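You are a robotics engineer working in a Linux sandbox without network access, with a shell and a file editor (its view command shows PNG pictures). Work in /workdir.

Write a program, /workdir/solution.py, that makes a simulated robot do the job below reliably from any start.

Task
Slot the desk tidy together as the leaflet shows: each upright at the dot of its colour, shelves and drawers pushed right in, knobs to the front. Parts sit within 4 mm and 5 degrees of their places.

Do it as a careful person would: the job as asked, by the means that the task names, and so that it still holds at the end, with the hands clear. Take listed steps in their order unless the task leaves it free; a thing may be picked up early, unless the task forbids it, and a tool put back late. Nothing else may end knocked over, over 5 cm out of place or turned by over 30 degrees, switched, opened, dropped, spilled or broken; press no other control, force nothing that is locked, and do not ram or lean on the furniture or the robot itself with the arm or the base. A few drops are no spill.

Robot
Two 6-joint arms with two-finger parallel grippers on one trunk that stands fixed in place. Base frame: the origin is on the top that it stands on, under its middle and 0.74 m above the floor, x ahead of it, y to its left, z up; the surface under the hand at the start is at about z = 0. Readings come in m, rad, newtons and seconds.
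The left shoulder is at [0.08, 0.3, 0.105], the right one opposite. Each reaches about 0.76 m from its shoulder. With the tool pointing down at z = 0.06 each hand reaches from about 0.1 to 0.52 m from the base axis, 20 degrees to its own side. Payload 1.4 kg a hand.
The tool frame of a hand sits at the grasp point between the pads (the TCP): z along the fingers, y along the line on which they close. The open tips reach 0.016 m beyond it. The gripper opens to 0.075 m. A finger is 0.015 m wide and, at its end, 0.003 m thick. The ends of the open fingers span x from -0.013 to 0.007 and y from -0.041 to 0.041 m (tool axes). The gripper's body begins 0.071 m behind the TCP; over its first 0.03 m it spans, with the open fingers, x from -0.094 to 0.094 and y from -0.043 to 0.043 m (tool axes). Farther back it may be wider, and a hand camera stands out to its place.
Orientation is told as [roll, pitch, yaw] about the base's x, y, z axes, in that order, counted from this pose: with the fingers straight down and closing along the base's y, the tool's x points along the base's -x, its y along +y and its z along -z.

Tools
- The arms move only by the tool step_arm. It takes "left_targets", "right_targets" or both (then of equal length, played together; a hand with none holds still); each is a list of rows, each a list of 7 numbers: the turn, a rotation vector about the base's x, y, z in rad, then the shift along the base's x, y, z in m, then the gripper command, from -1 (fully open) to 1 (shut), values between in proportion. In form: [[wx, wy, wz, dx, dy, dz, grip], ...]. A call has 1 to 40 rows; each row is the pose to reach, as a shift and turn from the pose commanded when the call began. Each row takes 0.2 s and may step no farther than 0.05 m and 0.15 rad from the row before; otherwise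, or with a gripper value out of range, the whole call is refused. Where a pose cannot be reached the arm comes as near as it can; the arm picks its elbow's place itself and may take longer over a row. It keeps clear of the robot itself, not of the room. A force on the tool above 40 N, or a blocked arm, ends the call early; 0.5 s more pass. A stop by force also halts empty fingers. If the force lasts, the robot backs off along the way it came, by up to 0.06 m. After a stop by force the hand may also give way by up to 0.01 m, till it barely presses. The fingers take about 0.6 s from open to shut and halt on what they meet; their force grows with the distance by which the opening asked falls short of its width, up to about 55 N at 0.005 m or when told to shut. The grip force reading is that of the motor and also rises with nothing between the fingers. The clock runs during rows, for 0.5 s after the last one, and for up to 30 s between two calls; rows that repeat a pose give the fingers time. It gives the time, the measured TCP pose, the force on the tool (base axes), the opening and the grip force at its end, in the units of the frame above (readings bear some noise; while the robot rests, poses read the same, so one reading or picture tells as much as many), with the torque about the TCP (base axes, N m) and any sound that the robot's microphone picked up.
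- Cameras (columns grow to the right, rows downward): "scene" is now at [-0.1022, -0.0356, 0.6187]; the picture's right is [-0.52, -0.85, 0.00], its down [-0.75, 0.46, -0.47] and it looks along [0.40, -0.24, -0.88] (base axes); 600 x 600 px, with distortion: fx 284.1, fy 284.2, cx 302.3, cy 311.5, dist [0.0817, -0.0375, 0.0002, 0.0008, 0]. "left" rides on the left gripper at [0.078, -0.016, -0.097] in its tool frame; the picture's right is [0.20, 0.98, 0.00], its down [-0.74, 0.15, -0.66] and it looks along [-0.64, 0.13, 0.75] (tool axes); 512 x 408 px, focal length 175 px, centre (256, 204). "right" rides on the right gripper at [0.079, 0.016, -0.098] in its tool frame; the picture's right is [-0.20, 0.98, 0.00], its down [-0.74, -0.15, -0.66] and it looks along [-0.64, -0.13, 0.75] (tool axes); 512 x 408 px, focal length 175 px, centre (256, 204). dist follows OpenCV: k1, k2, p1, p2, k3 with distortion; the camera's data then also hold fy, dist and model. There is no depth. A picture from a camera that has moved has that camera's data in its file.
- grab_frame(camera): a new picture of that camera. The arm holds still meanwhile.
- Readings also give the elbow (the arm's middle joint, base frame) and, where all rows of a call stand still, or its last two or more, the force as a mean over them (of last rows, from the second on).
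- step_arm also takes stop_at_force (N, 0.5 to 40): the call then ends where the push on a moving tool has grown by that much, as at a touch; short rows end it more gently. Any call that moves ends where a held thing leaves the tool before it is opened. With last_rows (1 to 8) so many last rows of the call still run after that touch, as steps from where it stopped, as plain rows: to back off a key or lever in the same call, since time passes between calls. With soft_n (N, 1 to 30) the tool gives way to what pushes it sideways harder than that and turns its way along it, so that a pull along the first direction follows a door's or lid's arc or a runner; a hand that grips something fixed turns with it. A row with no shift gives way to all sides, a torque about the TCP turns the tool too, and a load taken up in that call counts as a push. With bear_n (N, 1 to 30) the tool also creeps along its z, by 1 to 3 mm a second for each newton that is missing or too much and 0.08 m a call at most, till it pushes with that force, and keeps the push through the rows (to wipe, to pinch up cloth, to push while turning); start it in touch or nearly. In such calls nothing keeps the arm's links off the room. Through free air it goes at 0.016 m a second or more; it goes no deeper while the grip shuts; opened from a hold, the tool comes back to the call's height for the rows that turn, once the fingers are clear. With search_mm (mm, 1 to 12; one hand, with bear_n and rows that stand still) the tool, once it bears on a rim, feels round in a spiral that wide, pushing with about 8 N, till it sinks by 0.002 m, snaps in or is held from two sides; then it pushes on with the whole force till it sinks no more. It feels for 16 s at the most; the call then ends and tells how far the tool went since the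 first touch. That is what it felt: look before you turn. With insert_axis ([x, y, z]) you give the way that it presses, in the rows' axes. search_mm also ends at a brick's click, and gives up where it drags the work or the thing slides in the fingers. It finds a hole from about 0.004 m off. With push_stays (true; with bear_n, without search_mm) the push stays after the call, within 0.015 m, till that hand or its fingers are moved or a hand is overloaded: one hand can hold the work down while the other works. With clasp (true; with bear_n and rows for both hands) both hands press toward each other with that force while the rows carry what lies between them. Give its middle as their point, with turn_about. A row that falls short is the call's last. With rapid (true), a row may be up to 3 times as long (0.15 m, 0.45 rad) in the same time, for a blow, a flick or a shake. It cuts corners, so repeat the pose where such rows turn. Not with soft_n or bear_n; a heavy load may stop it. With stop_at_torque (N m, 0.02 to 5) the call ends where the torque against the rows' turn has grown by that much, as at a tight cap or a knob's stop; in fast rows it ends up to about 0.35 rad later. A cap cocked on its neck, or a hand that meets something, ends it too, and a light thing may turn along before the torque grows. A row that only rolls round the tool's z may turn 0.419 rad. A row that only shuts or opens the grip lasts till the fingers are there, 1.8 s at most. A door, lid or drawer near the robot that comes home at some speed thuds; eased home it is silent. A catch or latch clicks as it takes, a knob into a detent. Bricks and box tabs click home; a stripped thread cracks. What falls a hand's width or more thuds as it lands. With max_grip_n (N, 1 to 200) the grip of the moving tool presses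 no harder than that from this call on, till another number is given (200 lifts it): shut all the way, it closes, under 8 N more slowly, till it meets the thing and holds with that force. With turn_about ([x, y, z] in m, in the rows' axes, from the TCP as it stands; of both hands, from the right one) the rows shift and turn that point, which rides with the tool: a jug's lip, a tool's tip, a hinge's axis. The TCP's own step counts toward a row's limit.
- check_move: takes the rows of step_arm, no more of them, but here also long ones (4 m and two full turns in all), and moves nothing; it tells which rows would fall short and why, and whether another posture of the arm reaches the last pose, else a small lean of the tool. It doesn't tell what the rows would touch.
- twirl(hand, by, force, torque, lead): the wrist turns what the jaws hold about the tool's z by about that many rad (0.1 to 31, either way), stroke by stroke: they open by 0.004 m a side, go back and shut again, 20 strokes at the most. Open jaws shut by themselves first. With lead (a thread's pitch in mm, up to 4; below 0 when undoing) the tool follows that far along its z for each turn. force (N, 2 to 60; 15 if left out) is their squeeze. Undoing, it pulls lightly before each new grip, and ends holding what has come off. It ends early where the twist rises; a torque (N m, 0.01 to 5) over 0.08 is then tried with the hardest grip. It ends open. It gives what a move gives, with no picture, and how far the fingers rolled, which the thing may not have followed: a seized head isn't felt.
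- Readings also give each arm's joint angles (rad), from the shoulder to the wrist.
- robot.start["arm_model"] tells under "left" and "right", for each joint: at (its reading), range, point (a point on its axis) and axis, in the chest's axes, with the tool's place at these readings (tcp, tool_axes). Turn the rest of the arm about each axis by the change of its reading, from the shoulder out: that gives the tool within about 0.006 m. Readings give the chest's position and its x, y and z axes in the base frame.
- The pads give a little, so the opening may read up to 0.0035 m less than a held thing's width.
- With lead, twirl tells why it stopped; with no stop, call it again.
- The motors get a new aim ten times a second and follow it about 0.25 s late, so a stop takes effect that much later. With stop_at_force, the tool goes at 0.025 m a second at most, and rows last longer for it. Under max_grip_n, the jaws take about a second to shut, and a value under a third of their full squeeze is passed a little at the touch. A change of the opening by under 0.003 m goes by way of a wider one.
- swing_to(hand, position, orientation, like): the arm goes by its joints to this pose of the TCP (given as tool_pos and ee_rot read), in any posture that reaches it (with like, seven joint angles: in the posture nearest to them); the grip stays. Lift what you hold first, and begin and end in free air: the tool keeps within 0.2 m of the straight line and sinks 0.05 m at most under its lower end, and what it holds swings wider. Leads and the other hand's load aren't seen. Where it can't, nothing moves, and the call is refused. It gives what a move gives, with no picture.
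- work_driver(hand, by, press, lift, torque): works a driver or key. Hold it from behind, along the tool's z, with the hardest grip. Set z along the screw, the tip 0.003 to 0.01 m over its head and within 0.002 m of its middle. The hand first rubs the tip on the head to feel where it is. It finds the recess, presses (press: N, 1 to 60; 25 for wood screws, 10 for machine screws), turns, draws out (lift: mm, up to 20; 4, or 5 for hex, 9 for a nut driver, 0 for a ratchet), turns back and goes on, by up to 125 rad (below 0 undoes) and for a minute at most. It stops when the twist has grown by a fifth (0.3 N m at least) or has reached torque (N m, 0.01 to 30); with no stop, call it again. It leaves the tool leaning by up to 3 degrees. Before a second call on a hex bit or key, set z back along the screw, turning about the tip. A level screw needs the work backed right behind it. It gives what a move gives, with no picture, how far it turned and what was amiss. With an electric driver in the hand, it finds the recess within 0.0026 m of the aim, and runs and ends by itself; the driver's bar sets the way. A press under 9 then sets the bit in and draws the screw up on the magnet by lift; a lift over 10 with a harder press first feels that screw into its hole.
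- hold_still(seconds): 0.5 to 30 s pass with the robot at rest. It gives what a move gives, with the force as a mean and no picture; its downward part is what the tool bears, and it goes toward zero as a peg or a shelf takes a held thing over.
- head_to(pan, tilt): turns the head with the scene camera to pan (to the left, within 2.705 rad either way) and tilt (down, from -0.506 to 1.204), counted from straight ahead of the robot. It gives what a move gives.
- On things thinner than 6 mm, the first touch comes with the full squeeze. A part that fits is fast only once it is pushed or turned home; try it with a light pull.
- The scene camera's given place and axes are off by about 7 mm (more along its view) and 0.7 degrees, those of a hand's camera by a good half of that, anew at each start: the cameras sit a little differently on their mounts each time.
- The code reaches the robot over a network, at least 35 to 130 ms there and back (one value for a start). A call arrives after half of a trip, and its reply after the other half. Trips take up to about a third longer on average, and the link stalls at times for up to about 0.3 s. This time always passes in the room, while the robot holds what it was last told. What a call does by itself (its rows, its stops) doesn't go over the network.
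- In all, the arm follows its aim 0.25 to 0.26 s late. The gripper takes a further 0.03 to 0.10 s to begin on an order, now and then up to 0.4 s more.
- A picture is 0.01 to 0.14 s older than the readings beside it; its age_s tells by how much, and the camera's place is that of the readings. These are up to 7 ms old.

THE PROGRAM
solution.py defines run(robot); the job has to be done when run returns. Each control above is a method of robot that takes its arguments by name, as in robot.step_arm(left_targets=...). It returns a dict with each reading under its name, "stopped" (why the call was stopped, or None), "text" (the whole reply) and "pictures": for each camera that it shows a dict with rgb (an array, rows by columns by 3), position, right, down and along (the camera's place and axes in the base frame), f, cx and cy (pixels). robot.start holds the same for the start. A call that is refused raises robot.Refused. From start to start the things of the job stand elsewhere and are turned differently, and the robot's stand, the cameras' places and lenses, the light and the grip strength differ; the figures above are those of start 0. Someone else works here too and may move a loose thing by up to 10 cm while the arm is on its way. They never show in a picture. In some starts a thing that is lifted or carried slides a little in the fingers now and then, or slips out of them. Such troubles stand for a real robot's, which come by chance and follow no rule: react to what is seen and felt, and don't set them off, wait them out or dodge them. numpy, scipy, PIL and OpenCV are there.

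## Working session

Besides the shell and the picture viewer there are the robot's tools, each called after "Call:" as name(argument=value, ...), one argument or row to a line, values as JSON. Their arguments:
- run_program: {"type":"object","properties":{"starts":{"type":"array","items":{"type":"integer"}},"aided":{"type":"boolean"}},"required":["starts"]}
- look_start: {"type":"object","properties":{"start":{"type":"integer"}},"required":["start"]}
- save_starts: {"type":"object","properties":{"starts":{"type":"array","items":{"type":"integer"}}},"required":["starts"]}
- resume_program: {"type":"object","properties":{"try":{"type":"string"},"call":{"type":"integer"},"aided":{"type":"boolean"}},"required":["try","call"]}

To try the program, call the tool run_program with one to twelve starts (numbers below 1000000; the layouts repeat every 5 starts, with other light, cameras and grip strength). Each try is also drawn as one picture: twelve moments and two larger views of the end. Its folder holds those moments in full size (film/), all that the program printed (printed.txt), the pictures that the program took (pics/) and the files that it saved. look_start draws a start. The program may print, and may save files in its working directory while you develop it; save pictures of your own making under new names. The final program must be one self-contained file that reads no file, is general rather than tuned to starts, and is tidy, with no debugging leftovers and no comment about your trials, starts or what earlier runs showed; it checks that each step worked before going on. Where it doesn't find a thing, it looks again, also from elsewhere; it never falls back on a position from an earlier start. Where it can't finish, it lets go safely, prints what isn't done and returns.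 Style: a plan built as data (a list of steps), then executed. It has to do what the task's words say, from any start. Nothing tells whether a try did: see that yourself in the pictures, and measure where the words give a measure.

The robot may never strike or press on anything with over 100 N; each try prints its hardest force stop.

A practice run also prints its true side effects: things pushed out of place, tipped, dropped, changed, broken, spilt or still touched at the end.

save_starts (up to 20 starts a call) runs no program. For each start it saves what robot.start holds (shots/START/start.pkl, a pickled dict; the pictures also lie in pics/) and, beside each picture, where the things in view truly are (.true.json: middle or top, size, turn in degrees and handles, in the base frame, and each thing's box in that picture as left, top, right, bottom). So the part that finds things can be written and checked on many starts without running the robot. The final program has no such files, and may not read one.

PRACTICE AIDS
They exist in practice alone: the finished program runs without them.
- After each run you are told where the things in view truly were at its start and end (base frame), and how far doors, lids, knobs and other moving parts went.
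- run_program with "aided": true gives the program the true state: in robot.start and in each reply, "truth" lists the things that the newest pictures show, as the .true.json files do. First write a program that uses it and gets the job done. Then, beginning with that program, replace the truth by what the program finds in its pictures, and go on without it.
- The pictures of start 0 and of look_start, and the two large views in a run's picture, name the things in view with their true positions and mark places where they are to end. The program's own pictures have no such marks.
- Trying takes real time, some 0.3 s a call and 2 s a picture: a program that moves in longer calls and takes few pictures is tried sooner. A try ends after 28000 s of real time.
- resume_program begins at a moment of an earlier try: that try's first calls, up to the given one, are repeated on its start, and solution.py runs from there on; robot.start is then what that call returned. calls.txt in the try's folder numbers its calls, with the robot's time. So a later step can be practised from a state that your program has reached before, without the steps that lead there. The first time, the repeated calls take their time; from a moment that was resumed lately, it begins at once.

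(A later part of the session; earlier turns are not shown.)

```bash
cd /workdir; cat src/h_bench.py src/i_survey.py
```

```text
# ---------------------------------------------------------------- what is known of the table

PARKED = np.array([-0.4, -1.0, 1.9, 0.67, 1.57, 0.0])
SHELVES = ("shelf 1", "shelf 2", "shelf 3")
STANDING = ("base", "long holder", "short holder", "shelf rest", "pink drawer", "mint drawer", "purple drawer")
SURE, LIKELY = 0.72, 0.41


def grip_pose(point, facing, lean):
    """A tool pose at a point (mm): camera facing that way round z, fingers leaning the same way (degrees)."""
    return at(*point) @ spin(z=facing * DEG) @ spin(y=-lean * DEG) @ frame(TOOL_DOWN)


def hand_room(arm, poses):
    """For many tool poses: the joints' leeway, or less near the trunk, the arm's column and shunned postures."""
    joints = arm.link.joints(poses)
    told, places = arm.told.unfold(np.nan_to_num(joints))
    points = np.stack([places[..., 2, :], places[..., 3, :], (told @ arm.mount)[..., :3, 3], told[..., :3, 3]], axis=-2)
    trunk = np.hypot(points[..., 0] + 0.22 * np.maximum(points[..., 2] - 0.04, 0), points[..., 1]) - 0.04
    gaps = np.minimum(trunk, COLUMN.distance(points - arm.told.foot)) - (LINK_RADIUS, LINK_RADIUS, CAMERA_RADIUS, 0.03)
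    shunned = np.any(norm((joints[..., None, :] - arm.shunned) * JOINT_LEVER) < 0.025, axis=-1)
    return np.minimum(np.minimum(leeway(joints), 4 * gaps.min(-1)), np.where(shunned, -0.015, 1))


def unpacked_kit():
    """All things by name, the parts sitting in their holders."""
    shapes = {"base": base_shape(), "back board": board_shape(), "panda rail": rail_shape(),
              "lemon panel": panel_shape(), "shelf rest": rest_shape(),
              "long holder": Shape([block(-125, 125, -55, 55, 0, 20, "pine")]),
              "short holder": Shape([block(-80, 80, -50, 50, 0, 20, "pine")])}
    for colour, grooves in zip(SLOT_X, ((0, 1), (1, "panel"), ("panel", 2), (2, 0))):
        shapes[colour + " upright"] = upright_shape(colour, *grooves)
    shapes.update({name: shelf_shape() for name in SHELVES})
    shapes.update({paint + " drawer": drawer_shape(paint) for paint in ("pink", "mint", "purple")})
    things = {name: Thing(name, shape) for name, shape in shapes.items()}
    for name, seat in (("lemon panel", at(0, -36, 5)), ("panda rail", at(0, 0, 5)), ("back board", at(0, 36, 0))):
        things[name].put(things["long holder"], seat)
    for colour, x in zip(SLOT_X, (-57, -19, 19, 57)):
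        things[colour + " upright"].put(things["short holder"], at(x))
    for name, x in zip(SHELVES, (-88, 0, 88)):
        things[name].put(things["shelf rest"], at(x, 0, 14))
    return things


class Doubt:
    """The joint uncertainty (mm, degrees) of the arms' offsets, the scene camera's seat and the things' places."""

    def __init__(self, spreads):
        ends = np.cumsum([len(values) for values in spreads.values()])
        self.span = {owner: np.arange(end - len(spreads[owner]), end) for owner, end in zip(spreads, ends)}
        self.matrix = np.diag(np.concatenate(list(spreads.values())) ** 2.0)

    def widen(self, owner, spreads):
        self.matrix[self.span[owner], self.span[owner]] += np.square(spreads)

    def rows(self, eye, thing):
        """How each error would move a thing in the picture of a camera, as twists."""
        rows = np.zeros((6, len(self.matrix)))
        rows[:, self.span[eye]], rows[:, self.span[thing]] = -eye.twists, thing.twists
        return rows

    def spreads(self, owner):
        """Independent corrections (columns), each one spread large."""
        return np.linalg.cholesky(self.matrix[np.ix_(self.span[owner], self.span[owner])])

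    def tilt(self, eye):
        """By how many degrees a camera may be turned from its pose."""
        return np.linalg.norm(eye.twists[3:] @ self.spreads(eye)) / np.sqrt(3) / DEG

    def explains(self, eye, thing, twist, noise):
        rows = self.rows(eye, thing)
        return twist @ np.linalg.solve(rows @ self.matrix @ rows.T + noise, twist) < 20

    def learn(self, eye, thing, twist, noise):
        """Shares out a seen misplacement among its likely causes; a surprising one means that the thing moved."""
        rows = self.rows(eye, thing)
        for spread in (0, 3, 10, 60):
            self.widen(thing, (spread, spread, spread / 2))
            if self.explains(eye, thing, twist, noise):
                break
        else:
            rows[:, self.span[eye]] = 0
        expected = rows @ self.matrix @ rows.T + noise
        debug("  learn", thing.name, spread, round(twist @ np.linalg.solve(expected, twist), 1))
        gain = np.linalg.solve(expected, rows @ self.matrix).T
        self.matrix = self.matrix - gain @ expected @ gain.T
        for owner, span in self.span.items():
            owner.correct(gain[span] @ twist)


class Bench:
    """The arms, the things, and the looking and travelling that every step needs.

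    hold is the hold on the part that is being carried, if any; fitted tells which part each step has put in.
    """

    def __init__(self, robot):
        self.robot = robot
        self.arms = [Arm(robot, hand) for hand in HANDS]
        self.things = unpacked_kit()
        self.base, self.hold, self.fitted = self.things["base"], None, {}
        self.head, self.zones = Head(robot, self.arms), [leaflet_zone(-1, 1)]
        self.doubt = Doubt({self.head: (6, 6, 9, 0.7, 0.7, 0.7),
                            **{arm: (0.7, 0.7, 1, 3, 2.3, 3.3, 2, 2, 2) for arm in self.arms},
                            **{thing: (0, 0, 0) for thing in self.things.values()}})

    def known(self):
        return [thing for thing in self.things.values() if thing.root.seat is not None]

    def standing(self):
        return [thing for thing in self.known() if thing.carrier is None]

    def carried(self, carrier):
        return [thing for thing in self.things.values() if thing.carrier is carrier]

    def loose(self, names):
        """Those of some parts that are not in the tidy yet."""
        return [self.things[name] for name in names if self.things[name].carrier is not self.base]

    def group(self, root, pose):
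        """The bodies of a thing and of what sits in it, if it stood at a pose."""
        return [(root.shape, pose)] + [(thing.shape, pose @ thing.seat) for thing in self.carried(root)]

    def strangers(self, root):
        return [thing.body for thing in self.known() if thing.root is not root]

    def other(self, arm):
        return self.arms[1 - self.arms.index(arm)]

    def obstacles(self, but=()):
        fixtures = [(hull, np.eye(4)) for hull in (*TRUNK, WALL, *self.zones)]
        return fixtures + [thing.obstacle for thing in self.known() if thing not in but]

    # ------------------------------------------------------------ travelling

    def travel(self, arm, joints):
        load = self.carried(arm)
        sweep = Sweep(arm, self.obstacles(load) + self.other(arm).hulls(), max(arm.opening, arm.width),
                      [(thing.shape, thing.seat) for thing in load])
        for margin, rounds in ((0.025, 24), (0.016, 50), (0.009, 120)):
            corners = Route(sweep, arm.joints, joints, margin).corners(rounds)
            if corners is not None:
                break
        else:
            raise Trouble(f"there is no free way for the {arm.hand} arm")
        debug("travel", arm.hand, margin, len(corners), round(norm(np.diff(corners, axis=0) * JOINT_LEVER).sum(), 2), joints)
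        path = []
        for first, last in zip(corners, corners[1:]):
            count = 4 + int(norm((last - first) * JOINT_LEVER) / 0.026)
            path += list(first + np.sin(np.linspace(0, np.pi / 2, count + 1)[1:, None]) ** 2 * (last - first))
        arm.move(path)

    def park(self, arm):
        if np.abs(arm.joints - PARKED).max() > 0.15:
            self.travel(arm, PARKED)

    def stand_back(self):
        for arm in self.arms:
            self.park(arm)

    def reach(self, arm, pose):
        """Takes a hand to a pose, or one leaned a little from it, with the other arm out of the way."""
        self.park(self.other(arm))
        self.travel(arm, arm.solve(arm.link.eased(pose)))

    # ------------------------------------------------------------ looking

    def stand(self, thing, pose, spread):
        """Takes a thing to stand at a pose, give or take some millimetres."""
        thing.put(None, pose)
        self.doubt.widen(thing, (spread, spread, spread / 2))

    def locate(self, view, root, area, tilt):
        """The likeliest pose of a thing in an area of the table, and the share of its outline that is found there."""
        others, found = self.strangers(root), [(0.0, 0.0, np.eye(4))]
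        hidden = view.blind | view.covered([apply(pose, shape.hull.corners) for shape, pose in others], 0)
        for colour, place in likely_places(view, self.group(root, np.eye(4)), hidden, area, 4):
            pixels_per_mm = MM * view.focal[0] / norm(view.pose[:3, 3] - apply(place, root.shape.middle))
            fit = Fit(view, self.group(root, place), freedom(place, (4 + tilt, 4 + tilt, 4 * tilt), (tilt, tilt, 5)), others,
                      round(4 + (8 + 3 * tilt) * pixels_per_mm))
            if colour > 0.12 and fit.count > 30:
                found.append((fit.quality + colour, fit.quality, fit.motion @ place))
            debug("   candidate", round(colour, 2), round(fit.quality, 2), fit.count, tw(place), tw(fit.motion @ place))
        _, quality, pose = max(found, key=lambda entry: entry[0])
        debug("locate", root.name, round(quality, 2), tw(pose))
        return pose, quality

    def find(self, eye, view, root, anywhere=False, play=1):
        """Finds a standing thing in a camera's picture and learns from that; gives the share of its outline seen.

        play is how much the camera may be bent away from its pose, counted from that of a hand in free air.
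        """
        noise = eye.give @ eye.give.T * play ** 2

        def aligned():
            view.pose = eye.camera
            rows, loose = self.doubt.rows(eye, root), freedom(root.place, (3, 3, 0), (0, 0, 1.2))
            spread = rows @ self.doubt.matrix @ rows.T + noise + loose @ loose.T
            fit = Fit(view, self.group(root, root.place), np.linalg.cholesky(spread), self.strangers(root),
                      6 if eye is self.head else 16)
            debug("find", getattr(eye, "hand", "head"), root.name, round(fit.quality, 2), fit.count, tw(inverse(root.place) @ fit.motion @ root.place))
            keep("find", view, self.group(root, root.place), self.strangers(root), fit)
            return fit

        fit = None if root.place is None else aligned()
        if fit is None or fit.quality < 0.6:
            area = TABLE if fit is None or anywhere else root.place[:2, 3] + [[-0.13], [0.13]]
            pose, quality = self.locate(view, root, area, max(self.doubt.tilt(eye), 0.7))
            if quality > max(LIKELY, fit.quality + 0.08 if fit else 0):
                debug("PLACED", root.name, tw(pose), tw(root.place) if fit else "")
                if fit is None or not self.doubt.explains(eye, root, unscrew(pose @ inverse(root.place)), 25 * noise):
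                    self.stand(root, pose, 60)
                self.doubt.learn(eye, root, unscrew(pose @ inverse(root.place)), 25 * noise)
                fit = aligned()
        if fit is None or not fit.is_likely:
            return 0.0
        seen = inverse(view.pose) @ fit.motion @ root.place
        self.doubt.widen(root, (0.3, 0.3, 0.1))
        self.doubt.widen(eye, 0.01 if eye is self.head else 0.08)
        self.doubt.learn(eye, root, unscrew(fit.motion), (fit.doubt + noise) * (SURE / fit.quality) ** 4)
        view.pose = eye.camera
        root.seat = root.place if eye is self.head else view.pose @ seen
        debug("  offsets", eye.link.offsets / DEG if eye is not self.head else tw(eye.fix), "place", tw(root.place)[[0, 1, 5]], "seen", tw(inverse(root.place) @ root.seat))
        return fit.quality

    def glance(self, anywhere=False):
        """Looks over the whole table for things that are no longer where they were."""
        view = self.head.look()
        for root in self.standing():
            self.find(self.head, view, root, anywhere)
        self.zones = leaflet_zones(view)
        debug("zones", [zone.bounds[:, 1].round(2) for zone in self.zones])

    def sight(self, arm, root, play=1):
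        """Finds a standing thing in a new picture of a hand's camera, and gives that picture or None."""
        view = arm.look()
        if self.doubt.tilt(arm) > 1.2:
            spreads, groups = self.doubt.spreads(arm), [self.group(thing, thing.place) for thing in self.standing()]
            arm.correct(spreads @ likely_bearing(view, groups, arm.twists @ spreads))
            debug("bearing", arm.hand, arm.link.offsets / DEG)
        return view if self.find(arm, view, root, play=play) else None

    def refit(self, view, part, *spreads):
        """Corrects a part's seat by a picture, trying wider (mm, degrees) spreads as needed; tells if it was found."""
        others, fits = [thing.body for thing in self.known() if thing is not part], []
        pixels_per_mm = MM * view.focal[0] / norm(view.pose[:3, 3] - apply(part.pose, part.shape.middle))
        for shifts, turns in spreads:
            reach = round(3 + 2 * pixels_per_mm * (np.max(shifts) + np.max(turns)))
            fits.append(Fit(view, [part.body], freedom(part.pose, shifts, turns), others, reach))
            debug("  refit", part.name, round(fits[-1].quality, 2), fits[-1].count, tw(inverse(part.pose) @ fits[-1].motion @ part.pose))
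            keep("refit", view, [part.body], others, fits[-1])
            if fits[-1].quality > SURE:
                break
        fit = fits[int(np.argmax([fit.quality - 0.04 * rank for rank, fit in enumerate(fits)]))]
        if fit.quality > 0.35:
            part.seat = part.seat @ inverse(part.pose) @ fit.motion @ part.pose
        return fit.quality > 0.35

    def viewpoints(self, point, size=0.0, facing=None, best_lean=15):
        """Hands and free poses, the best first, from which a thing of some size at a point can be seen."""
        options = []
        for arm, swing, lean, far in product(self.arms, range(-40, 41, 20), range(-15, 61, 15), (0.07, 0.11, 0.17)):
            outward = (point - arm.link.foot)[:2]
            ahead = np.arctan2(outward[1], outward[0]) if facing is None else facing
            pose = grip_pose(point / MM, ahead / DEG + swing, lean) @ shift(-0.2 * size, 0, -far)
            room = hand_room(arm, pose)
            if room > 0.05 and not self.carried(arm):
                cost = 0.003 * abs(lean - best_lean) + 0.002 * abs(swing) + 0.6 * abs(far - 0.1) + 0.3 * norm(outward)
                options.append((cost - min(room, 0.15), arm, pose))
        given = []
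        for _, arm, pose in sorted(options, key=lambda option: option[0]):
            if all(apart(pose, earlier) > 0.08 for earlier in given) and \
                    Sweep(arm, self.obstacles(), arm.width).gaps(arm.solve([pose])).min() > 0.025:
                given.append(pose)
                yield arm, pose

    def inspect(self, root, accept=lambda view: True):
        """Looks at a standing thing from close by, from several sides if need be."""
        height = max(apply(pose, shape.hull.corners)[:, 2].max() for shape, pose in self.group(root, np.eye(4)))
        for _ in range(2):
            for arm, pose in islice(self.viewpoints(apply(root.pose, 0.7 * height * Z), height), 3):
                self.reach(arm, pose)
                view = self.sight(arm, root)
                if view and accept(view):
                    return
            self.stand_back()
            self.glance(anywhere=True)
        raise Trouble(f"the {root.name} cannot be made out")


# ---------------------------------------------------------------- the first look round

def clear_the_view(bench):
    for arm in bench.arms:
        arm.find_fingers(View(bench.robot.start["pictures"][arm.hand]))
        arm.glide(arm.link.eased(shift(z=0.09) @ arm.pose), 0.015)
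        arm.glide(arm.link.eased(shift(z=0.03) @ arm.pose, 0.3), 0.02)
    bench.stand_back()


def views_of_the_table(bench):
    """Pictures from the head: as it stands, with each arm swung aside, and turned; then from the hands."""
    head, (pan, tilt) = bench.head, bench.robot.start["head pan, tilt"]
    yield head, head.look()
    for arm in sorted(bench.arms, key=lambda arm: -arm.link.side * pan):
        bench.travel(arm, PARKED + (1.2, 0, 0, 0, 0, 0))
        yield head, head.look()
        bench.park(arm)
    for swing in (0.6, -0.6, 0):
        bench.robot.head_to(pan=pan + swing, tilt=tilt)
        yield head, head.look()
    for y in (0, 0.3, 0.6, -0.3, -0.6):
        for arm, pose in islice(bench.viewpoints(np.array([0.3, y, 0.14]), 0.2), 1):
            bench.reach(arm, pose)
            yield arm, arm.look()


def sort_uprights(bench, view):
    """Reads the colour on top of each upright in the holder; tells whether all four are plain."""
    uprights = [bench.things[colour + " upright"] for colour in SLOT_X]
    seats, mark = [upright.seat for upright in uprights], grid((-1.5, 0, 1.5), (5, 9, 13), [148]) * MM
    votes = np.array([view.likeness_at(apply(upright.pose, mark), view.blind).mean(0) for upright in uprights])
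    votes = votes[:, [PAINT_INDEX[colour] for colour in SLOT_X]]
    order = max(permutations(range(4)), key=lambda order: votes[order, range(4)].sum())
    debug("colours", order, votes[order, range(4)], votes.sum())
    for upright, place in zip(uprights, order):
        upright.seat = seats[place]
    return np.sort(votes[order, range(4)])[1] > 0.15


def survey(bench, step):
    clear_the_view(bench)
    roots = [bench.things[name] for name in STANDING]
    for eye, view in views_of_the_table(bench):
        for root in roots:
            if root.place is None:
                bench.find(eye, view, root)
        missing = [root.name for root in roots if root.place is None]
        if not missing:
            break
    else:
        raise Trouble("not found: " + ", ".join(missing))
    bench.inspect(bench.things["short holder"], partial(sort_uprights, bench))
    bench.inspect(bench.base)
```

```bash
cd /workdir; cat src/j_kinds.py src/k_choose.py
```

```text
# ---------------------------------------------------------------- how each kind of part is held and fitted

@dataclass(frozen=True, eq=False)
class Grip:
    """The tool's pose on a part, the fingers' opening round it and on it (mm), and the most that it is worth."""

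    pose: np.ndarray
    opening: float
    thickness: float
    worth: float = 0.25


@dataclass(frozen=True, eq=False)
class Kind:
    """Lengths are in mm and angles in degrees; poses and points are in the part's own frame.

    end is the middle of the end that goes in first, with x across the part's thickness, y along the end and
    z the way in. half is that end's half size, and depth the way from the slot's mouth to home.
    """

    grips: list
    lift: float
    end: np.ndarray = None
    half: tuple = (0, 0)
    depth: float = 0
    least_hold: float = 0
    run_up: float = 6
    stand_off: float = 0
    corners: tuple = ((1, 1), (-1, -1), (1, -1), (-1, 1))
    tilt: tuple = (6, 0)
    inset: tuple = (3, 0)
    backing: float = 0
    weigh: float = 0
    touch: tuple = (1.5, 1.5)
    force: float = 1.5
    wiggle: float = 0.7
    push_at: tuple = None
    spare_grips: tuple = ()
    offsets: tuple = (0, 0, -1, 1, 1, -1, 0, 0)
    straddle: float = 0

    @property
    def slides_level(self):
        return abs(self.end[2, 2]) < 0.5


def end_frame(point, across, way):
    return at(*point) @ frame(np.c_[across, cross(way, across), way])


def plate_grips(opening, *rows):
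    """Grips from above on a plate that faces y, looking along it either way: (offset, height, lean)."""
    return [Grip(grip_pose((side * x, 0, z), 90 - 90 * side, lean), opening, 6) for x, z, lean in rows for side in (1, -1)]


def tip_grips(point, leans, *sizes, facing=90):
    """Grips told by the point where the fingertips come."""
    return [Grip(grip_pose(point, facing, lean) @ at(z=-16), *sizes) for lean in leans]


def slot_grips(x, y, leans, *sizes):
    """Grips on the base with the fingers in two of its slots."""
    return [Grip(grip_pose((x, side * y - 3, 24), -90 * side, lean), *sizes) for lean in leans for side in (-1, 1)]


BASE = Kind(slot_grips(0, 0, (0, 12, 22, 30, -15), 69, 64) + slot_grips(-66.5, 0, (0, 15, -15), 56, 51, 0.06)
            + slot_grips(66.5, 0, (0, 15, -15), 56, 51, 0.06), 25)
BOARD = Kind(plate_grips(24, *[(-10, 92, lean) for lean in (12, 0, 25)], *[(-10, 108, lean) for lean in (38, -12, 50)],
                         (-50, 92, 12), (-50, 108, 38)), 26,
             end_frame((0, 0, 6), Y, -Z), (3, 80), 14, 14, tilt=(7, 3), inset=(3, 4), push_at=(0, 0, 124))
BOARD_TOP = replace(BOARD, end=end_frame((0, -3, 116), X, -Y), depth=6, force=1, push_at=(0, 3, 118))
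UPRIGHT = Kind([Grip(grip_pose((0, y, z), facing, lean), 24, 9) for y, z, facing, lean in (
    (-8, 122, 90, 12), (-8, 124, 90, 0), (-12, 118, 90, 25), (-15, 115, 90, 37), (-20, 110, 90, 50), (-25, 105, 90, 62),
    (8, 126, -90, 0), (8, 126, -90, 15), (8, 126, -90, 30))], 26,
    end_frame((0, -3, 6), X, -Z), (4.5, 33), 14, 14, stand_off=25, corners=((1, 1), (-1, 1)), tilt=(7, 7), inset=(3, 0), backing=6, wiggle=1.2, push_at=(0, 9, 148))
RAIL = Kind(plate_grips(24, (0, 48, 15), (0, 48, 0), (-10, 42, 15), (0, 48, 30), (0, 48, 45), (0, 50, 55), (-60, 32, 30), (-60, 32, 45)), 26,
            end_frame((0, 0, 14), Y, -Z), (3, 100), 14, 12, run_up=20, tilt=(8, 0), wiggle=0.5, push_at=(0, 0, 66),
            offsets=(0, 2, -2, 0, -3.5, 3.5, 1, -1), straddle=14)
PANEL = Kind(plate_grips(22, (0, 56, 28), (-10, 58, 15), (-15, 45, 15), (-15, 45, 30), (-22, 68, 0), (0, 56, 45), (-20, 34, 15)), 26,
             end_frame((0, 0, 0), Y, -Z), (3, 35), 103, 25, run_up=8, corners=((1, 1),), tilt=(1.5, 0), inset=(2, 0), touch=(-1, 0), push_at=(0, 0, 62))
SHELF = Kind(tip_grips((0, -39, -5), (25, 15, 35, 5, 45), 72, 57), 22, end_frame((0, 45, 3), -Z, Y), (3, 28.5), 90, 22,
             corners=((1, 1), (-1, 1)), tilt=(7, 0), touch=(3, 1), force=1, wiggle=1.2, push_at=(0, -45, 3),
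             spare_grips=tip_grips((0, 38, -2), (0, -15, 15, -30), 72, 57) + tip_grips((0, 0, 2), (0, 15, 30, -15), 72, 57, 0.03))
DRAWER = Kind(tip_grips((0, -32, 8), (25, 35, 15, 45, 5), 68, 49), 22, end_frame((0, 44, 17.5), X, Y), (24.5, 17.5), 89, 34,
              corners=((1, 1), (-1, 1)), tilt=(6, 6), inset=(2, 5), weigh=0.8, touch=(4, 0.6), force=1, push_at=(0, -56, 18),
              spare_grips=tip_grips((0, 0, 8), (0, 20, -20, 40), 68, 49) + tip_grips((0, 30, 8), (0, -20, -35), 68, 49)
              + [grip for x in (-23, 23) for grip in tip_grips((x, 0, 19), (0, 20, -20, 40), 16, 3, 0.05)]
              + [grip for facing in (0, 180) for grip in tip_grips((0, 42.5, 19), (0, 20), 16, 3, 0.05, facing=facing)])


@dataclass(frozen=True, eq=False)
class Step:
    """One line of the plan: an action, and for a part: which ones would do, their kind and the home in the base."""

    title: str
    action: object
    parts: tuple = ()
    kind: Kind = None
    home: np.ndarray = None

    @cached_property
    def mouth(self):
        """Where the part's leading end enters, in the base's frame."""
        return self.home @ self.kind.end @ at(z=-self.kind.depth)

    def seat(self, depth, corner=(0, 0)):
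        """The part's pose in the base at some depth, tilted so that a corner leads."""
        tilt = np.multiply(self.kind.tilt, corner) * DEG
        return self.mouth @ at(z=depth) @ spin(tilt[1], -tilt[0]) @ inverse(self.kind.end)

    def depth_of(self, seat):
        """How far in the middle of the leading end is, for a pose of the part in the base."""
        return (inverse(self.mouth) @ seat @ self.kind.end)[2, 3] / MM


# ---------------------------------------------------------------- choosing hands, grips and places

AMPLE, ENOUGH, SCANT = 0.02, 0.0, -0.04
FARTHEST = 0.45


@dataclass(eq=False)
class Hold:
    """A hand and its grip on a part, and how deep the part can be held in its slot.

    Once the part is taken, origin is the carrier and seat that it came from. first_seat is its pose in the hand
    as it was taken, and last_seat that after it last slid.
    """

    arm: Arm
    part: Thing
    kind: Kind
    grip: Grip
    depth: float = 0
    origin: tuple = None
    first_seat: np.ndarray = None
    last_seat: np.ndarray = None

    @property
    def is_firm(self):
        return abs(self.arm.opening / MM - self.grip.thickness + 0.7) < min(2.5, self.grip.thickness / 2)

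    @property
    def tool(self):
        """The tool's pose for taking the part from where it stands."""
        return self.part.pose @ self.grip.pose


def built_before(bench, step):
    """What stands in the base when a step comes up, in the base's frame."""
    earlier = [(bench.things[done.parts[0]].shape.hull, done.home) for done in FITTINGS[:FITTINGS.index(step)]]
    return [(bench.base.shape.hull, np.eye(4)), *earlier]


@cache
def held_depths(bench, step):
    """For each grip: how far the part can go in before the fingers, opened a little, would meet the tidy."""
    kind, depths = step.kind, np.r_[0:step.kind.depth:2, step.kind.depth]
    found = []
    for grip in kind.grips:
        skin = apply(grip.pose, gripper_skin(grip.thickness + 8))
        gaps = gaps_to(built_before(bench, step), np.array([apply(step.seat(depth), skin) for depth in depths])).min(0)
        found.append(np.r_[-1, depths][np.argmin(np.r_[gaps, 0] > 2.5 * MM)])
    return found


def standing_poses(pose, kind):
    """The part's poses that the hand has to reach exactly to take it up or put it down."""
    return np.stack([pose, at(z=kind.lift / 2) @ pose], axis=-3)


def fitting_poses(step, depth):
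    """The part's seats that the hand has to reach: tilted before the mouth, and as deep as it is held."""
    return np.array([step.seat(-step.kind.run_up, step.kind.corners[0]), step.seat(0), step.seat(depth)])


def rooms_at(bench, grips, poses):
    """The least room that each hand has with each grip over the last axis of some poses of a part."""
    return np.array([[hand_room(arm, poses @ grip.pose).min(-1) for grip in grips] for arm in bench.arms])


def is_clear(bench, hold, poses, margin, but=()):
    """Whether the open hand stays off everything else at some poses of the part."""
    sweep = Sweep(hold.arm, bench.obstacles([hold.part, *but]), hold.grip.opening * MM)
    return sweep.gaps(hold.arm.link.joints(poses @ hold.grip.pose)).min() > margin


def takings(bench, part, kind, grips, but=()):
    """The room that each hand has with each grip to take a part from where it stands; -1 where it cannot."""
    poses = standing_poses(part.pose, kind)
    rooms = rooms_at(bench, grips, poses)
    for (a, g), room in np.ndenumerate(rooms):
        if room <= SCANT or not is_clear(bench, Hold(bench.arms[a], part, kind, grips[g]), poses, MM, but):
            rooms[a, g] = -1
    return rooms


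def fittings(bench, step, bases):
    """The room that each hand has with each grip to fit a part, for some poses of the base."""
    return np.hstack([rooms_at(bench, [grip], bases[:, None] @ fitting_poses(step, depth)) - (depth < step.kind.least_hold)
                      for grip, depth in zip(step.kind.grips, held_depths(bench, step))])


def merit(grips, taking, putting):
    """How good each hand and grip is (first two axes): its least room, counted less for later grips."""
    rank = np.arange(len(grips))[:, None] / len(grips)
    room = np.minimum(np.minimum(taking[..., None], putting) + 0.02, [[grip.worth] for grip in grips])
    return np.minimum(room, room * (1 - 0.3 * rank))


def best_hold(bench, step, parts, least, anywhere=False):
    """The best way to take one of some parts from where it stands (or from anywhere) into its place."""
    kind, options = step.kind, []
    fitting = fittings(bench, step, bench.base.pose[None])
    for part in parts:
        taking = np.ones(fitting.shape[:2]) if anywhere else takings(bench, part, kind, kind.grips)
        options += [(score, Hold(bench.arms[a], part, kind, kind.grips[g], held_depths(bench, step)[g]))
                    for (a, g, _), score in np.ndenumerate(merit(kind.grips, taking, fitting)) if score > least]
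    for score, hold in sorted(options, key=lambda option: -option[0]):
        if is_clear(bench, hold, bench.base.pose @ fitting_poses(step, hold.depth)[:2], 4 * MM):
            debug("hold", step.title, hold.part.name, hold.arm.hand, [g is hold.grip for g in kind.grips].index(True), hold.depth, round(score, 2))
            return hold
    return None


def table_poses(rows):
    """Poses on the table for rows of x, y and heading."""
    poses = np.tile(np.eye(4), (len(rows), 1, 1))
    poses[:, :3, :3], poses[:, :2, 3] = about(2, rows[:, 2]), rows[:, :2]
    return poses


def gaps_round(bench, poses, points, but):
    """How far some points of a thing would stay from all else and from the table's back, for each of some poses."""
    placed = points @ poses[:, :3, :3].transpose(0, 2, 1) + poses[:, None, :3, 3]
    return np.minimum(gaps_to(bench.obstacles(but), placed).min(0), FARTHEST + 0.01 - placed[..., 0].max(1))


WORKING_AREA = Hull(np.r_[grid((-111, 111), (-58, 58), (0, 20)), grid((-105, 105), [-150], (25, 60))] * MM)


def table_places(bench, part):
    """Free poses on the table for a part, clear of the room that is needed round the base."""
    poses = table_poses(grid(np.arange(0.15, 0.42, 0.02), np.arange(-0.6, 0.6, 0.02), np.arange(-135, -44, 22.5) * DEG))
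    poses = poses[gaps_round(bench, poses, part.shape.hull.dots(0.02), [part]) > 0.025]
    poses = poses[WORKING_AREA.distance(apply(inverse(bench.base.pose), poses[:, :3, 3])) > 0.07]
    return poses @ shift(z=-part.shape.bounds[0, 2])


def stopovers(bench, part, kind):
    """Free places, as (carrier, seat), where a part can be put down and taken up anew."""
    if kind is SHELF:
        places = [(bench.things["shelf rest"], at(x, 0, 14)) for x in (-88, 0, 88)]
        places += [(bench.things[name], at(x, y, 20)) for name, y in (("long holder", -33), ("short holder", -28))
                   for x in (-45, 0, 45)]
        return [(carrier, seat) for carrier, seat in places
                if gaps_round(bench, (carrier.pose @ seat)[None], part.shape.hull.dots(0.01), [part, carrier])[0] > 0.015]
    return [(None, pose) for pose in table_places(bench, part)] if kind is DRAWER else []


def best_stopover(bench, step, parts, least):
    """A hold, a carrier and a seat by way of which one of some parts can get to its place."""
    kind, options = step.kind, []
    fitting = fittings(bench, step, bench.base.pose[None])
    for part in parts:
        places = stopovers(bench, part, kind)
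        if not places:
            continue
        grips = [*kind.grips, *kind.spare_grips]
        poses = np.array([seat if carrier is None else carrier.pose @ seat for carrier, seat in places])
        there = rooms_at(bench, grips, standing_poses(poses, kind))
        onward = np.minimum(there[:, :len(kind.grips)] - 0.02, fitting + 0.02).max((0, 1))
        score = merit(grips, takings(bench, part, kind, grips), np.minimum(there, onward) - 0.02)
        score = np.minimum(score, score * (1 - 0.5 * norm(poses[:, :3, 3] - part.pose[:3, 3])))
        options += [(score[a, g, p], Hold(bench.arms[a], part, kind, grips[g]), places[p], poses[p])
                    for a, g, p in np.argwhere(score > least)]
    for score, hold, place, pose in sorted(options, key=lambda option: -option[0])[:60]:
        with supposing(bench):
            hold.part.put(*place)
            if is_clear(bench, hold, standing_poses(pose, kind), MM, place[:1]) and best_hold(bench, step, [hold.part], least):
                debug("stopover", hold.part.name, hold.arm.hand, round(score, 2), tw(pose))
                return hold, place
    return None


def best_move(bench, step, least):
    """The next move for a step: a hold, and the place of a stopover or None if the part can go straight in."""
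    parts = bench.loose(step.parts)
    hold = best_hold(bench, step, parts, least)
    return (hold, None) if hold else best_stopover(bench, step, parts, least)


@contextmanager
def supposing(bench):
    """Lets things be moved in thought only."""
    before = [(thing, dict(vars(thing))) for thing in bench.things.values()]
    try:
        yield
    finally:
        for thing, state in before:
            vars(thing).update(state)


def fingertip_pushes(bench, step, part, depth, least):
    """Hands and tool poses (in the part's frame) with which the shut fingertips can push it from a depth to home."""
    kind, way, options = step.kind, step.kind.end[:3, 2], []
    seats = np.array([step.seat(depth - 12), step.seat((depth + kind.depth) / 2), step.seat(kind.depth + 1)])
    for facing, lean, roll in product(range(0, 360, 30), range(0, 61, 10), (0, 45, -45, 90, -90)):
        tool = grip_pose(kind.push_at - 5 * Z * kind.slides_level, facing, lean) @ spin(z=roll * DEG) @ at(z=-16)
        tip = apply(tool, grid((-6, 6), (-3, 3), [16]) * MM)
        tool = shift(*way * (np.dot(kind.push_at, way) * MM - (tip @ way).max())) @ tool
        for arm in bench.arms:
            room = hand_room(arm, bench.base.pose @ seats @ tool).min()
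            if room > least + 0.04:
                options.append((min(room, 0.2) + 0.15 * tool[:3, 2] @ way - 0.0004 * abs(roll), arm, tool))
    for score, arm, tool in sorted(options, key=lambda option: -option[0]):
        shank = gripper_skin(0)[gripper_skin(0)[:, 2] < 0]
        if part.shape.hull.distance(apply(tool, shank)).min() > -MM and \
                Sweep(arm, bench.obstacles([part]), 0).gaps(arm.link.joints(bench.base.pose @ seats @ tool)).min() > 2 * MM:
            debug("push", arm.hand, round(score, 2), tool[:3, 2], tool[:3, 0])
            yield arm, tool


def rehearse(bench, pose, least):
    """Whether all parts could be fitted with the base at a pose, the hands having some least room."""
    with supposing(bench):
        bench.base.put(None, pose)
        for step in FITTINGS:
            hold, stopover = best_move(bench, step, least) or (None, None)
            if stopover:
                hold = best_hold(bench, step, [hold.part], least, anywhere=True)
            if hold is None:
                debug("rehearsal fails", step.title, tw(pose))
                return False
            hold.part.put(bench.base, step.home)
            if hold.depth < step.kind.depth and not any(fingertip_pushes(bench, step, hold.part, hold.depth, least)):
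                debug("rehearsal fails to push", step.title, tw(pose))
                return False
    return True


def step_scores(bench, poses):
    """For each step and each of some poses of the base: roughly how much room the hands would have."""
    scores, gone = [], [bench.base]
    for step in FITTINGS:
        kind, fitting, parts = step.kind, fittings(bench, step, poses), bench.loose(step.parts)
        taking = np.array([takings(bench, part, kind, [*kind.grips, *kind.spare_grips], gone) for part in parts])
        score = merit(kind.grips, taking[..., :len(kind.grips)].max(0), fitting).max((0, 1))
        if kind.spare_grips:
            share = np.where(taking.max(2).min(0) > 0, 0.6, 0.35)
            score = np.maximum(score, (share[:, None] * fitting.max(1).clip(max=0.3)).max(0) - 0.02)
        scores.append(score)
        gone += parts
    return np.array(scores)


def base_poses(bench, points, margin):
    """Poses between the arms' stands, or near its present one, at which some points of the base stay free."""
    y = bench.base.pose[1, 3]
    poses = table_poses(grid(np.arange(0.22, 0.4, 0.015), np.arange(min(y, -0.15) - 0.1, max(y, 0.15) + 0.1, 0.015),
                             np.arange(-150, -22, 7.5) * DEG))
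    gaps = gaps_round(bench, poses, points, [bench.base])
    return poses[gaps > margin], gaps[gaps > margin]


def carries(bench, poses):
    """For each of some poses: the best hold for carrying the base there, and how good that is."""
    putting = rooms_at(bench, BASE.grips, standing_poses(poses, BASE))
    merits = merit(BASE.grips, takings(bench, bench.base, BASE, BASE.grips), putting).reshape(-1, len(poses))
    holds = [Hold(arm, bench.base, BASE, grip) for arm in bench.arms for grip in BASE.grips]
    return [holds[index] for index in merits.argmax(0)], merits.max(0)


def best_base_pose(bench):
    """A free pose for the base at which the hands have most room for all steps."""
    poses, gaps = base_poses(bench, WORKING_AREA.dots(0.02), 0.01)
    scores = step_scores(bench, poses)
    total = scores.min(0) + 0.3 * scores.mean(0) + np.minimum(gaps, 0.03) - 0.03 * (carries(bench, poses)[1] < 0.03)
    total -= 0.15 * np.array([apart(bench.base.pose, pose) for pose in poses])
    best = []
    for index in np.argsort(-total)[:600]:
        if len(best) < 10 and total[index] > -0.1 and all(apart(poses[index], poses[other]) > 0.03 for other in best):
            best.append(index)
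    for least, index in product((AMPLE, ENOUGH, SCANT / 2), best):
        debug("base pose", tw(poses[index]), round(total[index], 3), round(gaps[index], 3), scores[:, index])
        if rehearse(bench, poses[index], least):
            return poses[index]
    raise Trouble("there is no place for the base at which the hands reach all parts")


def best_carry(bench, goal):
    """A hold on the base and the pose to carry it to: a goal, or else a free one on the way there."""
    poses = np.r_[goal[None], base_poses(bench, bench.base.shape.hull.dots(0.02), 0.02)[0]]
    holds, merits = carries(bench, poses)
    index = np.argmin([apart(pose, goal) for pose in poses] + (merits < 0.03) + 9 * (merits < 0))
    debug("carry", holds[index].arm.hand, round(merits[index], 2), tw(poses[index]))
    if merits[index] < 0:
        raise Trouble("no hand can carry the base")
    return holds[index], poses[index]
```

```bash
cd /workdir; cat src/l_handle.py src/n_run.py src/c_parts.py
```

```text
# ---------------------------------------------------------------- taking up and putting down

SEATED = ((1, 1, 0.3), (0.7, 0.7, 0.7)), ((4, 4, 1), (2, 2, 3))


def over(hold, clearance):
    """The tool's pose straight over its grip, with the fingertips some mm above the part."""
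    rise = hold.part.shape.bounds[1, 2] - hold.grip.pose[2, 3] + (16 + clearance) * MM
    return hold.arm.link.eased(shift(z=rise) @ hold.tool)


def check_grip(hold):
    if not hold.is_firm:
        debug("grip", hold.arm.opening)
        raise Trouble(f"the {hold.part.name} is not between the fingers")


def refit_held(bench, hold, view):
    """Learns from a picture whether a part has slid down or swung round in the fingers; tells if it was found."""
    arm, part, fits = hold.arm, hold.part, []
    near_finger = [0, 1, 2] if arm.hand == "left" else [3, 4, 5]
    view.blind = view.covered(apply(arm.pose, gripper_lumps(arm.opening)[near_finger + [6, 7]]), 1)
    others = [thing.body for thing in bench.known() if thing is not part]
    taken, closing = arm.pose @ hold.first_seat, arm.pose[:3, 1]
    pads = frame(np.c_[cross(closing, taken[:3, 2]), closing, taken[:3, 2]], apply(arm.pose, 8 * MM * Z))
    for start, shifts, turns, reach in ((arm.pose @ hold.last_seat, (0.7, 0.4, 0.8), (0.5, 0.5, 0.5), 4),
                                        (taken @ at(z=-3), (2, 0.4, 5), (0.5, 3, 0.5), 24),
                                        (taken @ at(z=-5), (3, 0.5, 9), (0.7, 10, 0.7), 44)):
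        fit = Fit(view, [(part.shape, start)], freedom(pads, shifts, turns), others, reach, HeldOutline)
        fits.append((fit.quality - 0.045 * len(fits), fit.motion @ start))
        debug("  held", part.name, round(fit.quality, 2), fit.count, tw(inverse(pads) @ fits[-1][1] @ inverse(taken) @ pads))
        keep("held", view, [(part.shape, start)], others, fit)
        if len(fits) > 1 and max(quality for quality, _ in fits) > 0.62:
            break
    quality, pose = max(fits, key=lambda entry: entry[0])
    if quality > 0.35:
        part.seat = inverse(arm.pose) @ pose
        if quality > fits[0][0]:
            hold.last_seat = part.seat
    return quality > 0.35


def close_in(bench, hold):
    """Brings the open fingers round a part; tells False if that has been moved or the hand cannot get there."""
    arm, part, root, expected = hold.arm, hold.part, hold.part.root, hold.part.pose
    arm.set_fingers(hold.grip.opening * MM)
    bench.reach(arm, over(hold, 35))
    if not bench.sight(arm, root):
        arm.shun(arm.link.joints(hold.tool))
        bench.inspect(root)
        return False
    if apart(expected, part.pose) > 0.025:
        return False
    arm.glide(over(hold, 8))
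    view = bench.sight(arm, root)
    if not view or apart(expected, part.pose) > 0.03:
        return False
    if part is not root and not bench.refit(view, part, *SEATED):
        raise Trouble(f"the {part.name} is not in the {root.name}")
    if arm.settle(over(hold, 6), tolerance=1.3 * MM) < 5 * MM:
        arm.glide(hold.tool, 0.005)
        if apart(arm.pose, hold.tool) < 10 * MM:
            return True
        arm.glide(over(hold, 8))
    arm.shun(arm.link.joints(hold.tool))
    return False


def pick(bench, hold):
    """Takes a part up; tells False, with nothing touched, if the hold has to be chosen anew."""
    arm, part, root = hold.arm, hold.part, hold.part.root
    if not close_in(bench, hold):
        return False
    arm.set_fingers(0)
    astray = pose_twist(inverse(arm.pose) @ hold.tool)
    debug("gripped", part.name, tw(twist_pose(astray)), arm.opening)
    hold.origin = part.carrier, part.seat
    hold.first_seat = hold.last_seat = twist_pose(astray * (1, 0, 1, 0, 1, 0)) @ inverse(hold.grip.pose)
    part.put(arm, hold.first_seat)
    bench.hold = hold
    check_grip(hold)
    lifted = at(z=hold.kind.lift) @ arm.pose
    arm.glide(between(arm.pose, lifted, 0.6), 0.004)
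    arm.settle(arm.link.eased(lifted, 0), tolerance=4 * MM)
    bench.doubt.widen(root, (1, 1, 0.3))
    check_grip(hold)
    if not refit_held(bench, hold, arm.look()):
        raise Trouble(f"the {part.name} does not show in the hand")
    return True


def release(bench, carrier, seat):
    """Opens the fingers round the held part, which now sits in a carrier or on the table, and lifts them clear."""
    hold, bench.hold = bench.hold, None
    arm, part = hold.arm, hold.part
    arm.relax()
    if carrier is None:
        bench.stand(part, seat, 4)
    else:
        part.put(carrier, seat)
    arm.set_fingers(min(hold.grip.thickness + 10, hold.grip.opening) * MM)
    top = apply(part.pose, part.shape.hull.corners)[:, 2].max()
    arm.glide(arm.link.eased(shift(z=max(top + 26 * MM - arm.pose[2, 3], 0)) @ arm.pose), 0.006)


def set_down(bench, carrier, seat):
    """Puts the held part down in a carrier or on the table, feeling round a little if it stays up."""
    hold = bench.hold
    arm, part = hold.arm, hold.part

    def tool(x=0, y=0, z=0):
        return at(x, y, z) @ (seat if carrier is None else carrier.pose @ seat) @ inverse(part.seat)

    bench.reach(arm, tool(z=hold.kind.lift))
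    check_grip(hold)
    view = arm.look()
    if carrier is not None:
        bench.find(arm, view, carrier)
    refit_held(bench, hold, view)
    for x, y in ((0, 0), (1, 1), (-1, -1), (1, -1), (-1, 1)):
        arm.settle(arm.link.eased(tool(x, y, hold.kind.lift - 5)), tolerance=2 * MM)
        arm.glide(tool(x, y, -4), 0.003)
        if (arm.pose - tool())[2, 3] < 9 * MM:
            break
    release(bench, carrier, seat)
    bench.sight(arm, part.root)


def place_base(bench, step):
    """Carries the base to where the hands have room for all steps."""
    for _ in range(4):
        goal = best_base_pose(bench)
        hold, pose = best_carry(bench, goal)
        if pick(bench, hold):
            set_down(bench, None, pose)
            if apart(pose, goal) < 0.02 and rehearse(bench, bench.base.pose, SCANT / 2):
                return
    raise Trouble("the base cannot be brought within reach")


def fetch(bench, step):
    """Takes up a part for a step, by way of another place if no hand can take it straight to the tidy."""
    for _ in range(8):
        hold, stopover = best_move(bench, step, ENOUGH) or best_move(bench, step, SCANT) or (None, None)
        if hold is None:
            raise Trouble(f"no hand can bring the {step.parts[0]} to its place")
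        if pick(bench, hold):
            if stopover is None:
                return
            set_down(bench, *stopover)
    raise Trouble(f"the {step.parts[0]} cannot be taken up")


# ---------------------------------------------------------------- the plan

def fitting(title, parts, kind, home):
    return Step(title, fit_part, parts, kind, home)


FITTINGS = [
    fitting("stand the back board in the base", ("back board",), BOARD, at(y=BOARD_Y)),
    *[fitting(f"stand the {colour} upright at its dot", (colour + " upright",), UPRIGHT, at(x)) for colour, x in SLOT_X.items()],
    fitting("slot the panda rail over the uprights", ("panda rail",), RAIL, at(0, RAIL_Y, 120)),
    fitting("slide the lemon panel down the middle", ("lemon panel",), PANEL, at(0, PANEL_Y, 20)),
    fitting("push in the left shelf", SHELVES, SHELF, at(-66.5, -3, SHELF_LEVELS[0] + 0.3)),
    fitting("push in the lower right shelf", SHELVES, SHELF, at(66.5, -3, SHELF_LEVELS[0] + 0.3)),
    fitting("push in the upper right shelf", SHELVES, SHELF, at(66.5, -3, SHELF_LEVELS[1] + 0.3)),
    fitting("push in the pink drawer", ("pink drawer",), DRAWER, at(-66.5, -3, 20)),
    fitting("push in the mint drawer", ("mint drawer",), DRAWER, at(66.5, -3, 20)),
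    fitting("push in the purple drawer", ("purple drawer",), DRAWER, at(66.5, -3, SHELF_LEVELS[0] + 6.1)),
]

PLAN = [
    Step("find the parts", survey),
    Step("set the base down within reach", place_base),
    *FITTINGS,
    Step("check the shelves and drawers", check_slides),
    Step("press the back board upright", right_board, kind=BOARD_TOP, home=at(y=BOARD_Y)),
]


# ---------------------------------------------------------------- carrying it out

def seek(bench, part):
    """Finds a part that has left the fingers: where it came from, or else standing on the table."""
    if part.carrier is not None:
        with suppress(Trouble):
            return bench.inspect(part.root, lambda view: bench.refit(view, part, *SEATED))
        bench.stand(part, part.pose, 60)
    bench.stand_back()
    bench.glance(anywhere=True)
    return bench.inspect(part)


def recover(bench, step):
    """After trouble: gets hands and things into a state from which a step can begin anew."""
    hold = bench.hold
    if hold is not None and not hold.is_firm:
        release(bench, *hold.origin)
        seek(bench, hold.part)
    elif hold is not None and hold.kind in (BASE, SHELF, DRAWER):
        set_down(bench, *hold.origin)
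    bench.stand_back()
    if step is FITTINGS[0] and bench.hold is None and not bench.fitted:
        place_base(bench, step)


def attempt(bench, step):
    for tries_left in (2, 1, 0):
        try:
            return step.action(bench, step)
        except Trouble as trouble:
            if not tries_left:
                raise
            print(f"Trying again to {step.title}: {trouble}.")
            debug("TROUBLE", trouble)
            recover(bench, step)


def let_go(bench):
    """Puts what a hand still holds back in its place or else on the table, and takes both hands clear."""
    if hold := bench.hold:
        places = table_places(bench, hold.part)
        rooms = hand_room(hold.arm, places @ inverse(hold.part.seat))
        for place in [hold.origin] + [(None, pose) for pose in places[np.argsort(-rooms)[:30:10]]]:
            with suppress(Trouble):
                if bench.hold:
                    (set_down if hold.is_firm else release)(bench, *place)
    for arm in bench.arms:
        with suppress(Trouble):
            bench.park(arm)


def run(robot):
    bench = Bench(robot)
    for number, step in enumerate(PLAN):
        try:
            debug("STEP", number, step.title, checkpoint(bench, number))
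            attempt(bench, step)
        except Trouble as trouble:
            let_go(bench)
            print(f"Stopped: {trouble}. Not done:", "; ".join(step.title for step in PLAN[number:]))
            return
    print("The desk tidy is together.")
# ---------------------------------------------------------------- the kit, in mm
# Each part's own frame is turned as it stands in the tidy: x to the right, y to the back, z up.

SLOT_X = {"red": -96.5, "yellow": -36.5, "green": 36.5, "blue": 96.5}
SHELF_LEVELS = (57.5, 102.0)
PANEL_Y, RAIL_Y, BOARD_Y = -39.3, 25.0, 45.3


def base_shape():
    edges = [-111] + [x + side for x in SLOT_X.values() for side in (-4.75, 4.75)] + [111]
    solids = [block(-105, 105, -50, 50, 0, 5), block(-111, 111, -58, -36.2, 0, 20),
              block(-111, 111, 30.2, 42.1, 0, 20), block(-111, 111, 48.6, 58, 0, 20),
              block(-111, -80.2, 42.1, 48.6, 0, 20), block(80.2, 111, 42.1, 48.6, 0, 20)]
    solids += [block(left, right, -36.2, 30.2, 0, 20) for left, right in zip(edges[::2], edges[1::2])]
    return Shape(solids, [spot(circle(x, -52.6, 4.3), 2, 20, colour) for colour, x in SLOT_X.items()])


def upright_shape(colour, left, right):
    """left and right tell the grooves of each face: "panel", or the number of shelves."""
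    profile = [(-36, 7), (-35, 6), (29, 6), (30, 7), (30, 20), (42, 20), (42, 148), (28.3, 148), (28.3, 134), (21.7, 134),
               (21.7, 148), (0, 148), (-16, 142.5), (-48, 117), (-48, 20), (-36, 20)]
    solids = [Prism(profile, 0, -1.5, 1.5)]
    for side, grooves in ((-1, left), (1, right)):
        if grooves == "panel":
            axis, cuts = 0, [PANEL_Y - 3.3, PANEL_Y + 3.3]
        else:
            axis, cuts = 1, [level + rise for level in SHELF_LEVELS[:grooves] for rise in (0, 6.6)]
        cuts = [-200] + cuts + [200]
        solids += [Prism(band(profile, axis, low, high), 0, 1.5 * side, 4.5 * side)
                   for low, high in zip(cuts[::2], cuts[1::2])]
    marks = [spot(circle(3, 130, 8.5), 0, side, colour) for side in (-4.5, 4.5)]
    return Shape(solids, marks + [spot(rectangle(-3.8, 3.8, 0.5, 18), 2, 148, colour)])


def board_shape():
    return Shape([Prism(mirrored([(80, 6), (80, 20), (101, 20), (101, 124)]), 1, -3, 3, "board")])


def rail_shape():
    notch = [(-7.2, 0), (-4.8, 5), (-4.8, 14), (4.8, 14), (4.8, 5), (7.2, 0)]
    outline = [(SLOT_X[colour] + x, z) for colour in ("green", "blue") for x, z in notch]
    outline += [(111, 0), (111, 34), (105, 40)]
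    outline += [(26 * np.cos(a), 41 + 26 * np.sin(a)) for a in np.linspace(-0.04, 1.4, 6)]
    return Shape([Prism(mirrored(outline), 1, -3, 3)])


def panel_shape():
    outline = mirrored([(33, 0), (35, 2), (35, 74), (16, 74), (13.5, 68), (7.5, 63.3), (0, 62)])
    return Shape([Prism(outline, 1, -3, 3)], [spot(circle(0, 35, 20, 16), 1, -3, "yellow")])


def shelf_shape():
    return Shape([Prism(mirrored([(26.5, -45), (28.5, -43), (28.5, 43), (26.5, 45)]), 2, 0, 6)])


def drawer_shape(paint):
    solids = [block(-24.5, 24.5, -44, 44, 0, 3, paint), Prism(circle(0, 18, 6.5, 10), 1, -56, -51),
              Prism(circle(0, 18, 3.5, 8), 1, -51, -44)]
    for side in (-1, 1):
        solids += [block(*sorted((21.5 * side, 24.5 * side)), -44, 44, 0, 35, paint),
                   block(-24.5, 24.5, *sorted((41 * side, 44 * side)), 0, 35, paint)]
    return Shape(solids)


def rest_shape():
    return Shape([block(-125, 125, y - 5, y + 5, 0, 14, "pine") for y in (-22, 22)])


# ---------------------------------------------------------------- the gripper, in mm in the tool's frame

def finger_lines(hand, opening):
    """The edges of the two fingers that stand out in the hand's own camera."""
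    lines = []
    for near, (bend, top) in ((True, ((25.2, -53.8), -61.5)), (False, ((22.9, -48.5), -68))):
        outer = [(5.9, 2.7, 15), (5.9, 7.5, -11.7), (5.9, *bend), (5.9, bend[0], top)]
        outer += [(-24, bend[0], top)] * near
        side = -1 if near == (hand == "left") else 1
        lines += [[(x, side * (y + opening / MM / 2), z) for x, y, z in line]
                  for line in (outer, [(-5.3, -0.5, 14.9), (-48.4, 2.1, -32.2)])]
    return lines


def gripper_lumps(opening):
    """Corners of convex lumps that together cover the fingers and the gripper's body."""
    cuts = [(-6, 0, 3, 16), (-30, 1, 7.6, -12), (-66, 3, 25, -50), (-90, 4, 25.5, -68)]
    lumps = []
    for side in (-1, 1):
        rings = [[(x, side * (y + opening / MM / 2), z) for x in (6, back) for y in (inner, outer)]
                 for back, inner, outer, z in cuts]
        lumps += [lower + upper for lower, upper in zip(rings, rings[1:])]
    lumps.append([(x, y, z) for x in (6, -94) for y in (-48, 48) for z in (-63, -100)])
    lumps.append([(x, y, z) for x in (-14, -74) for y in (-30, 30) for z in (-100, -165)])
    return np.array(lumps) * MM
```

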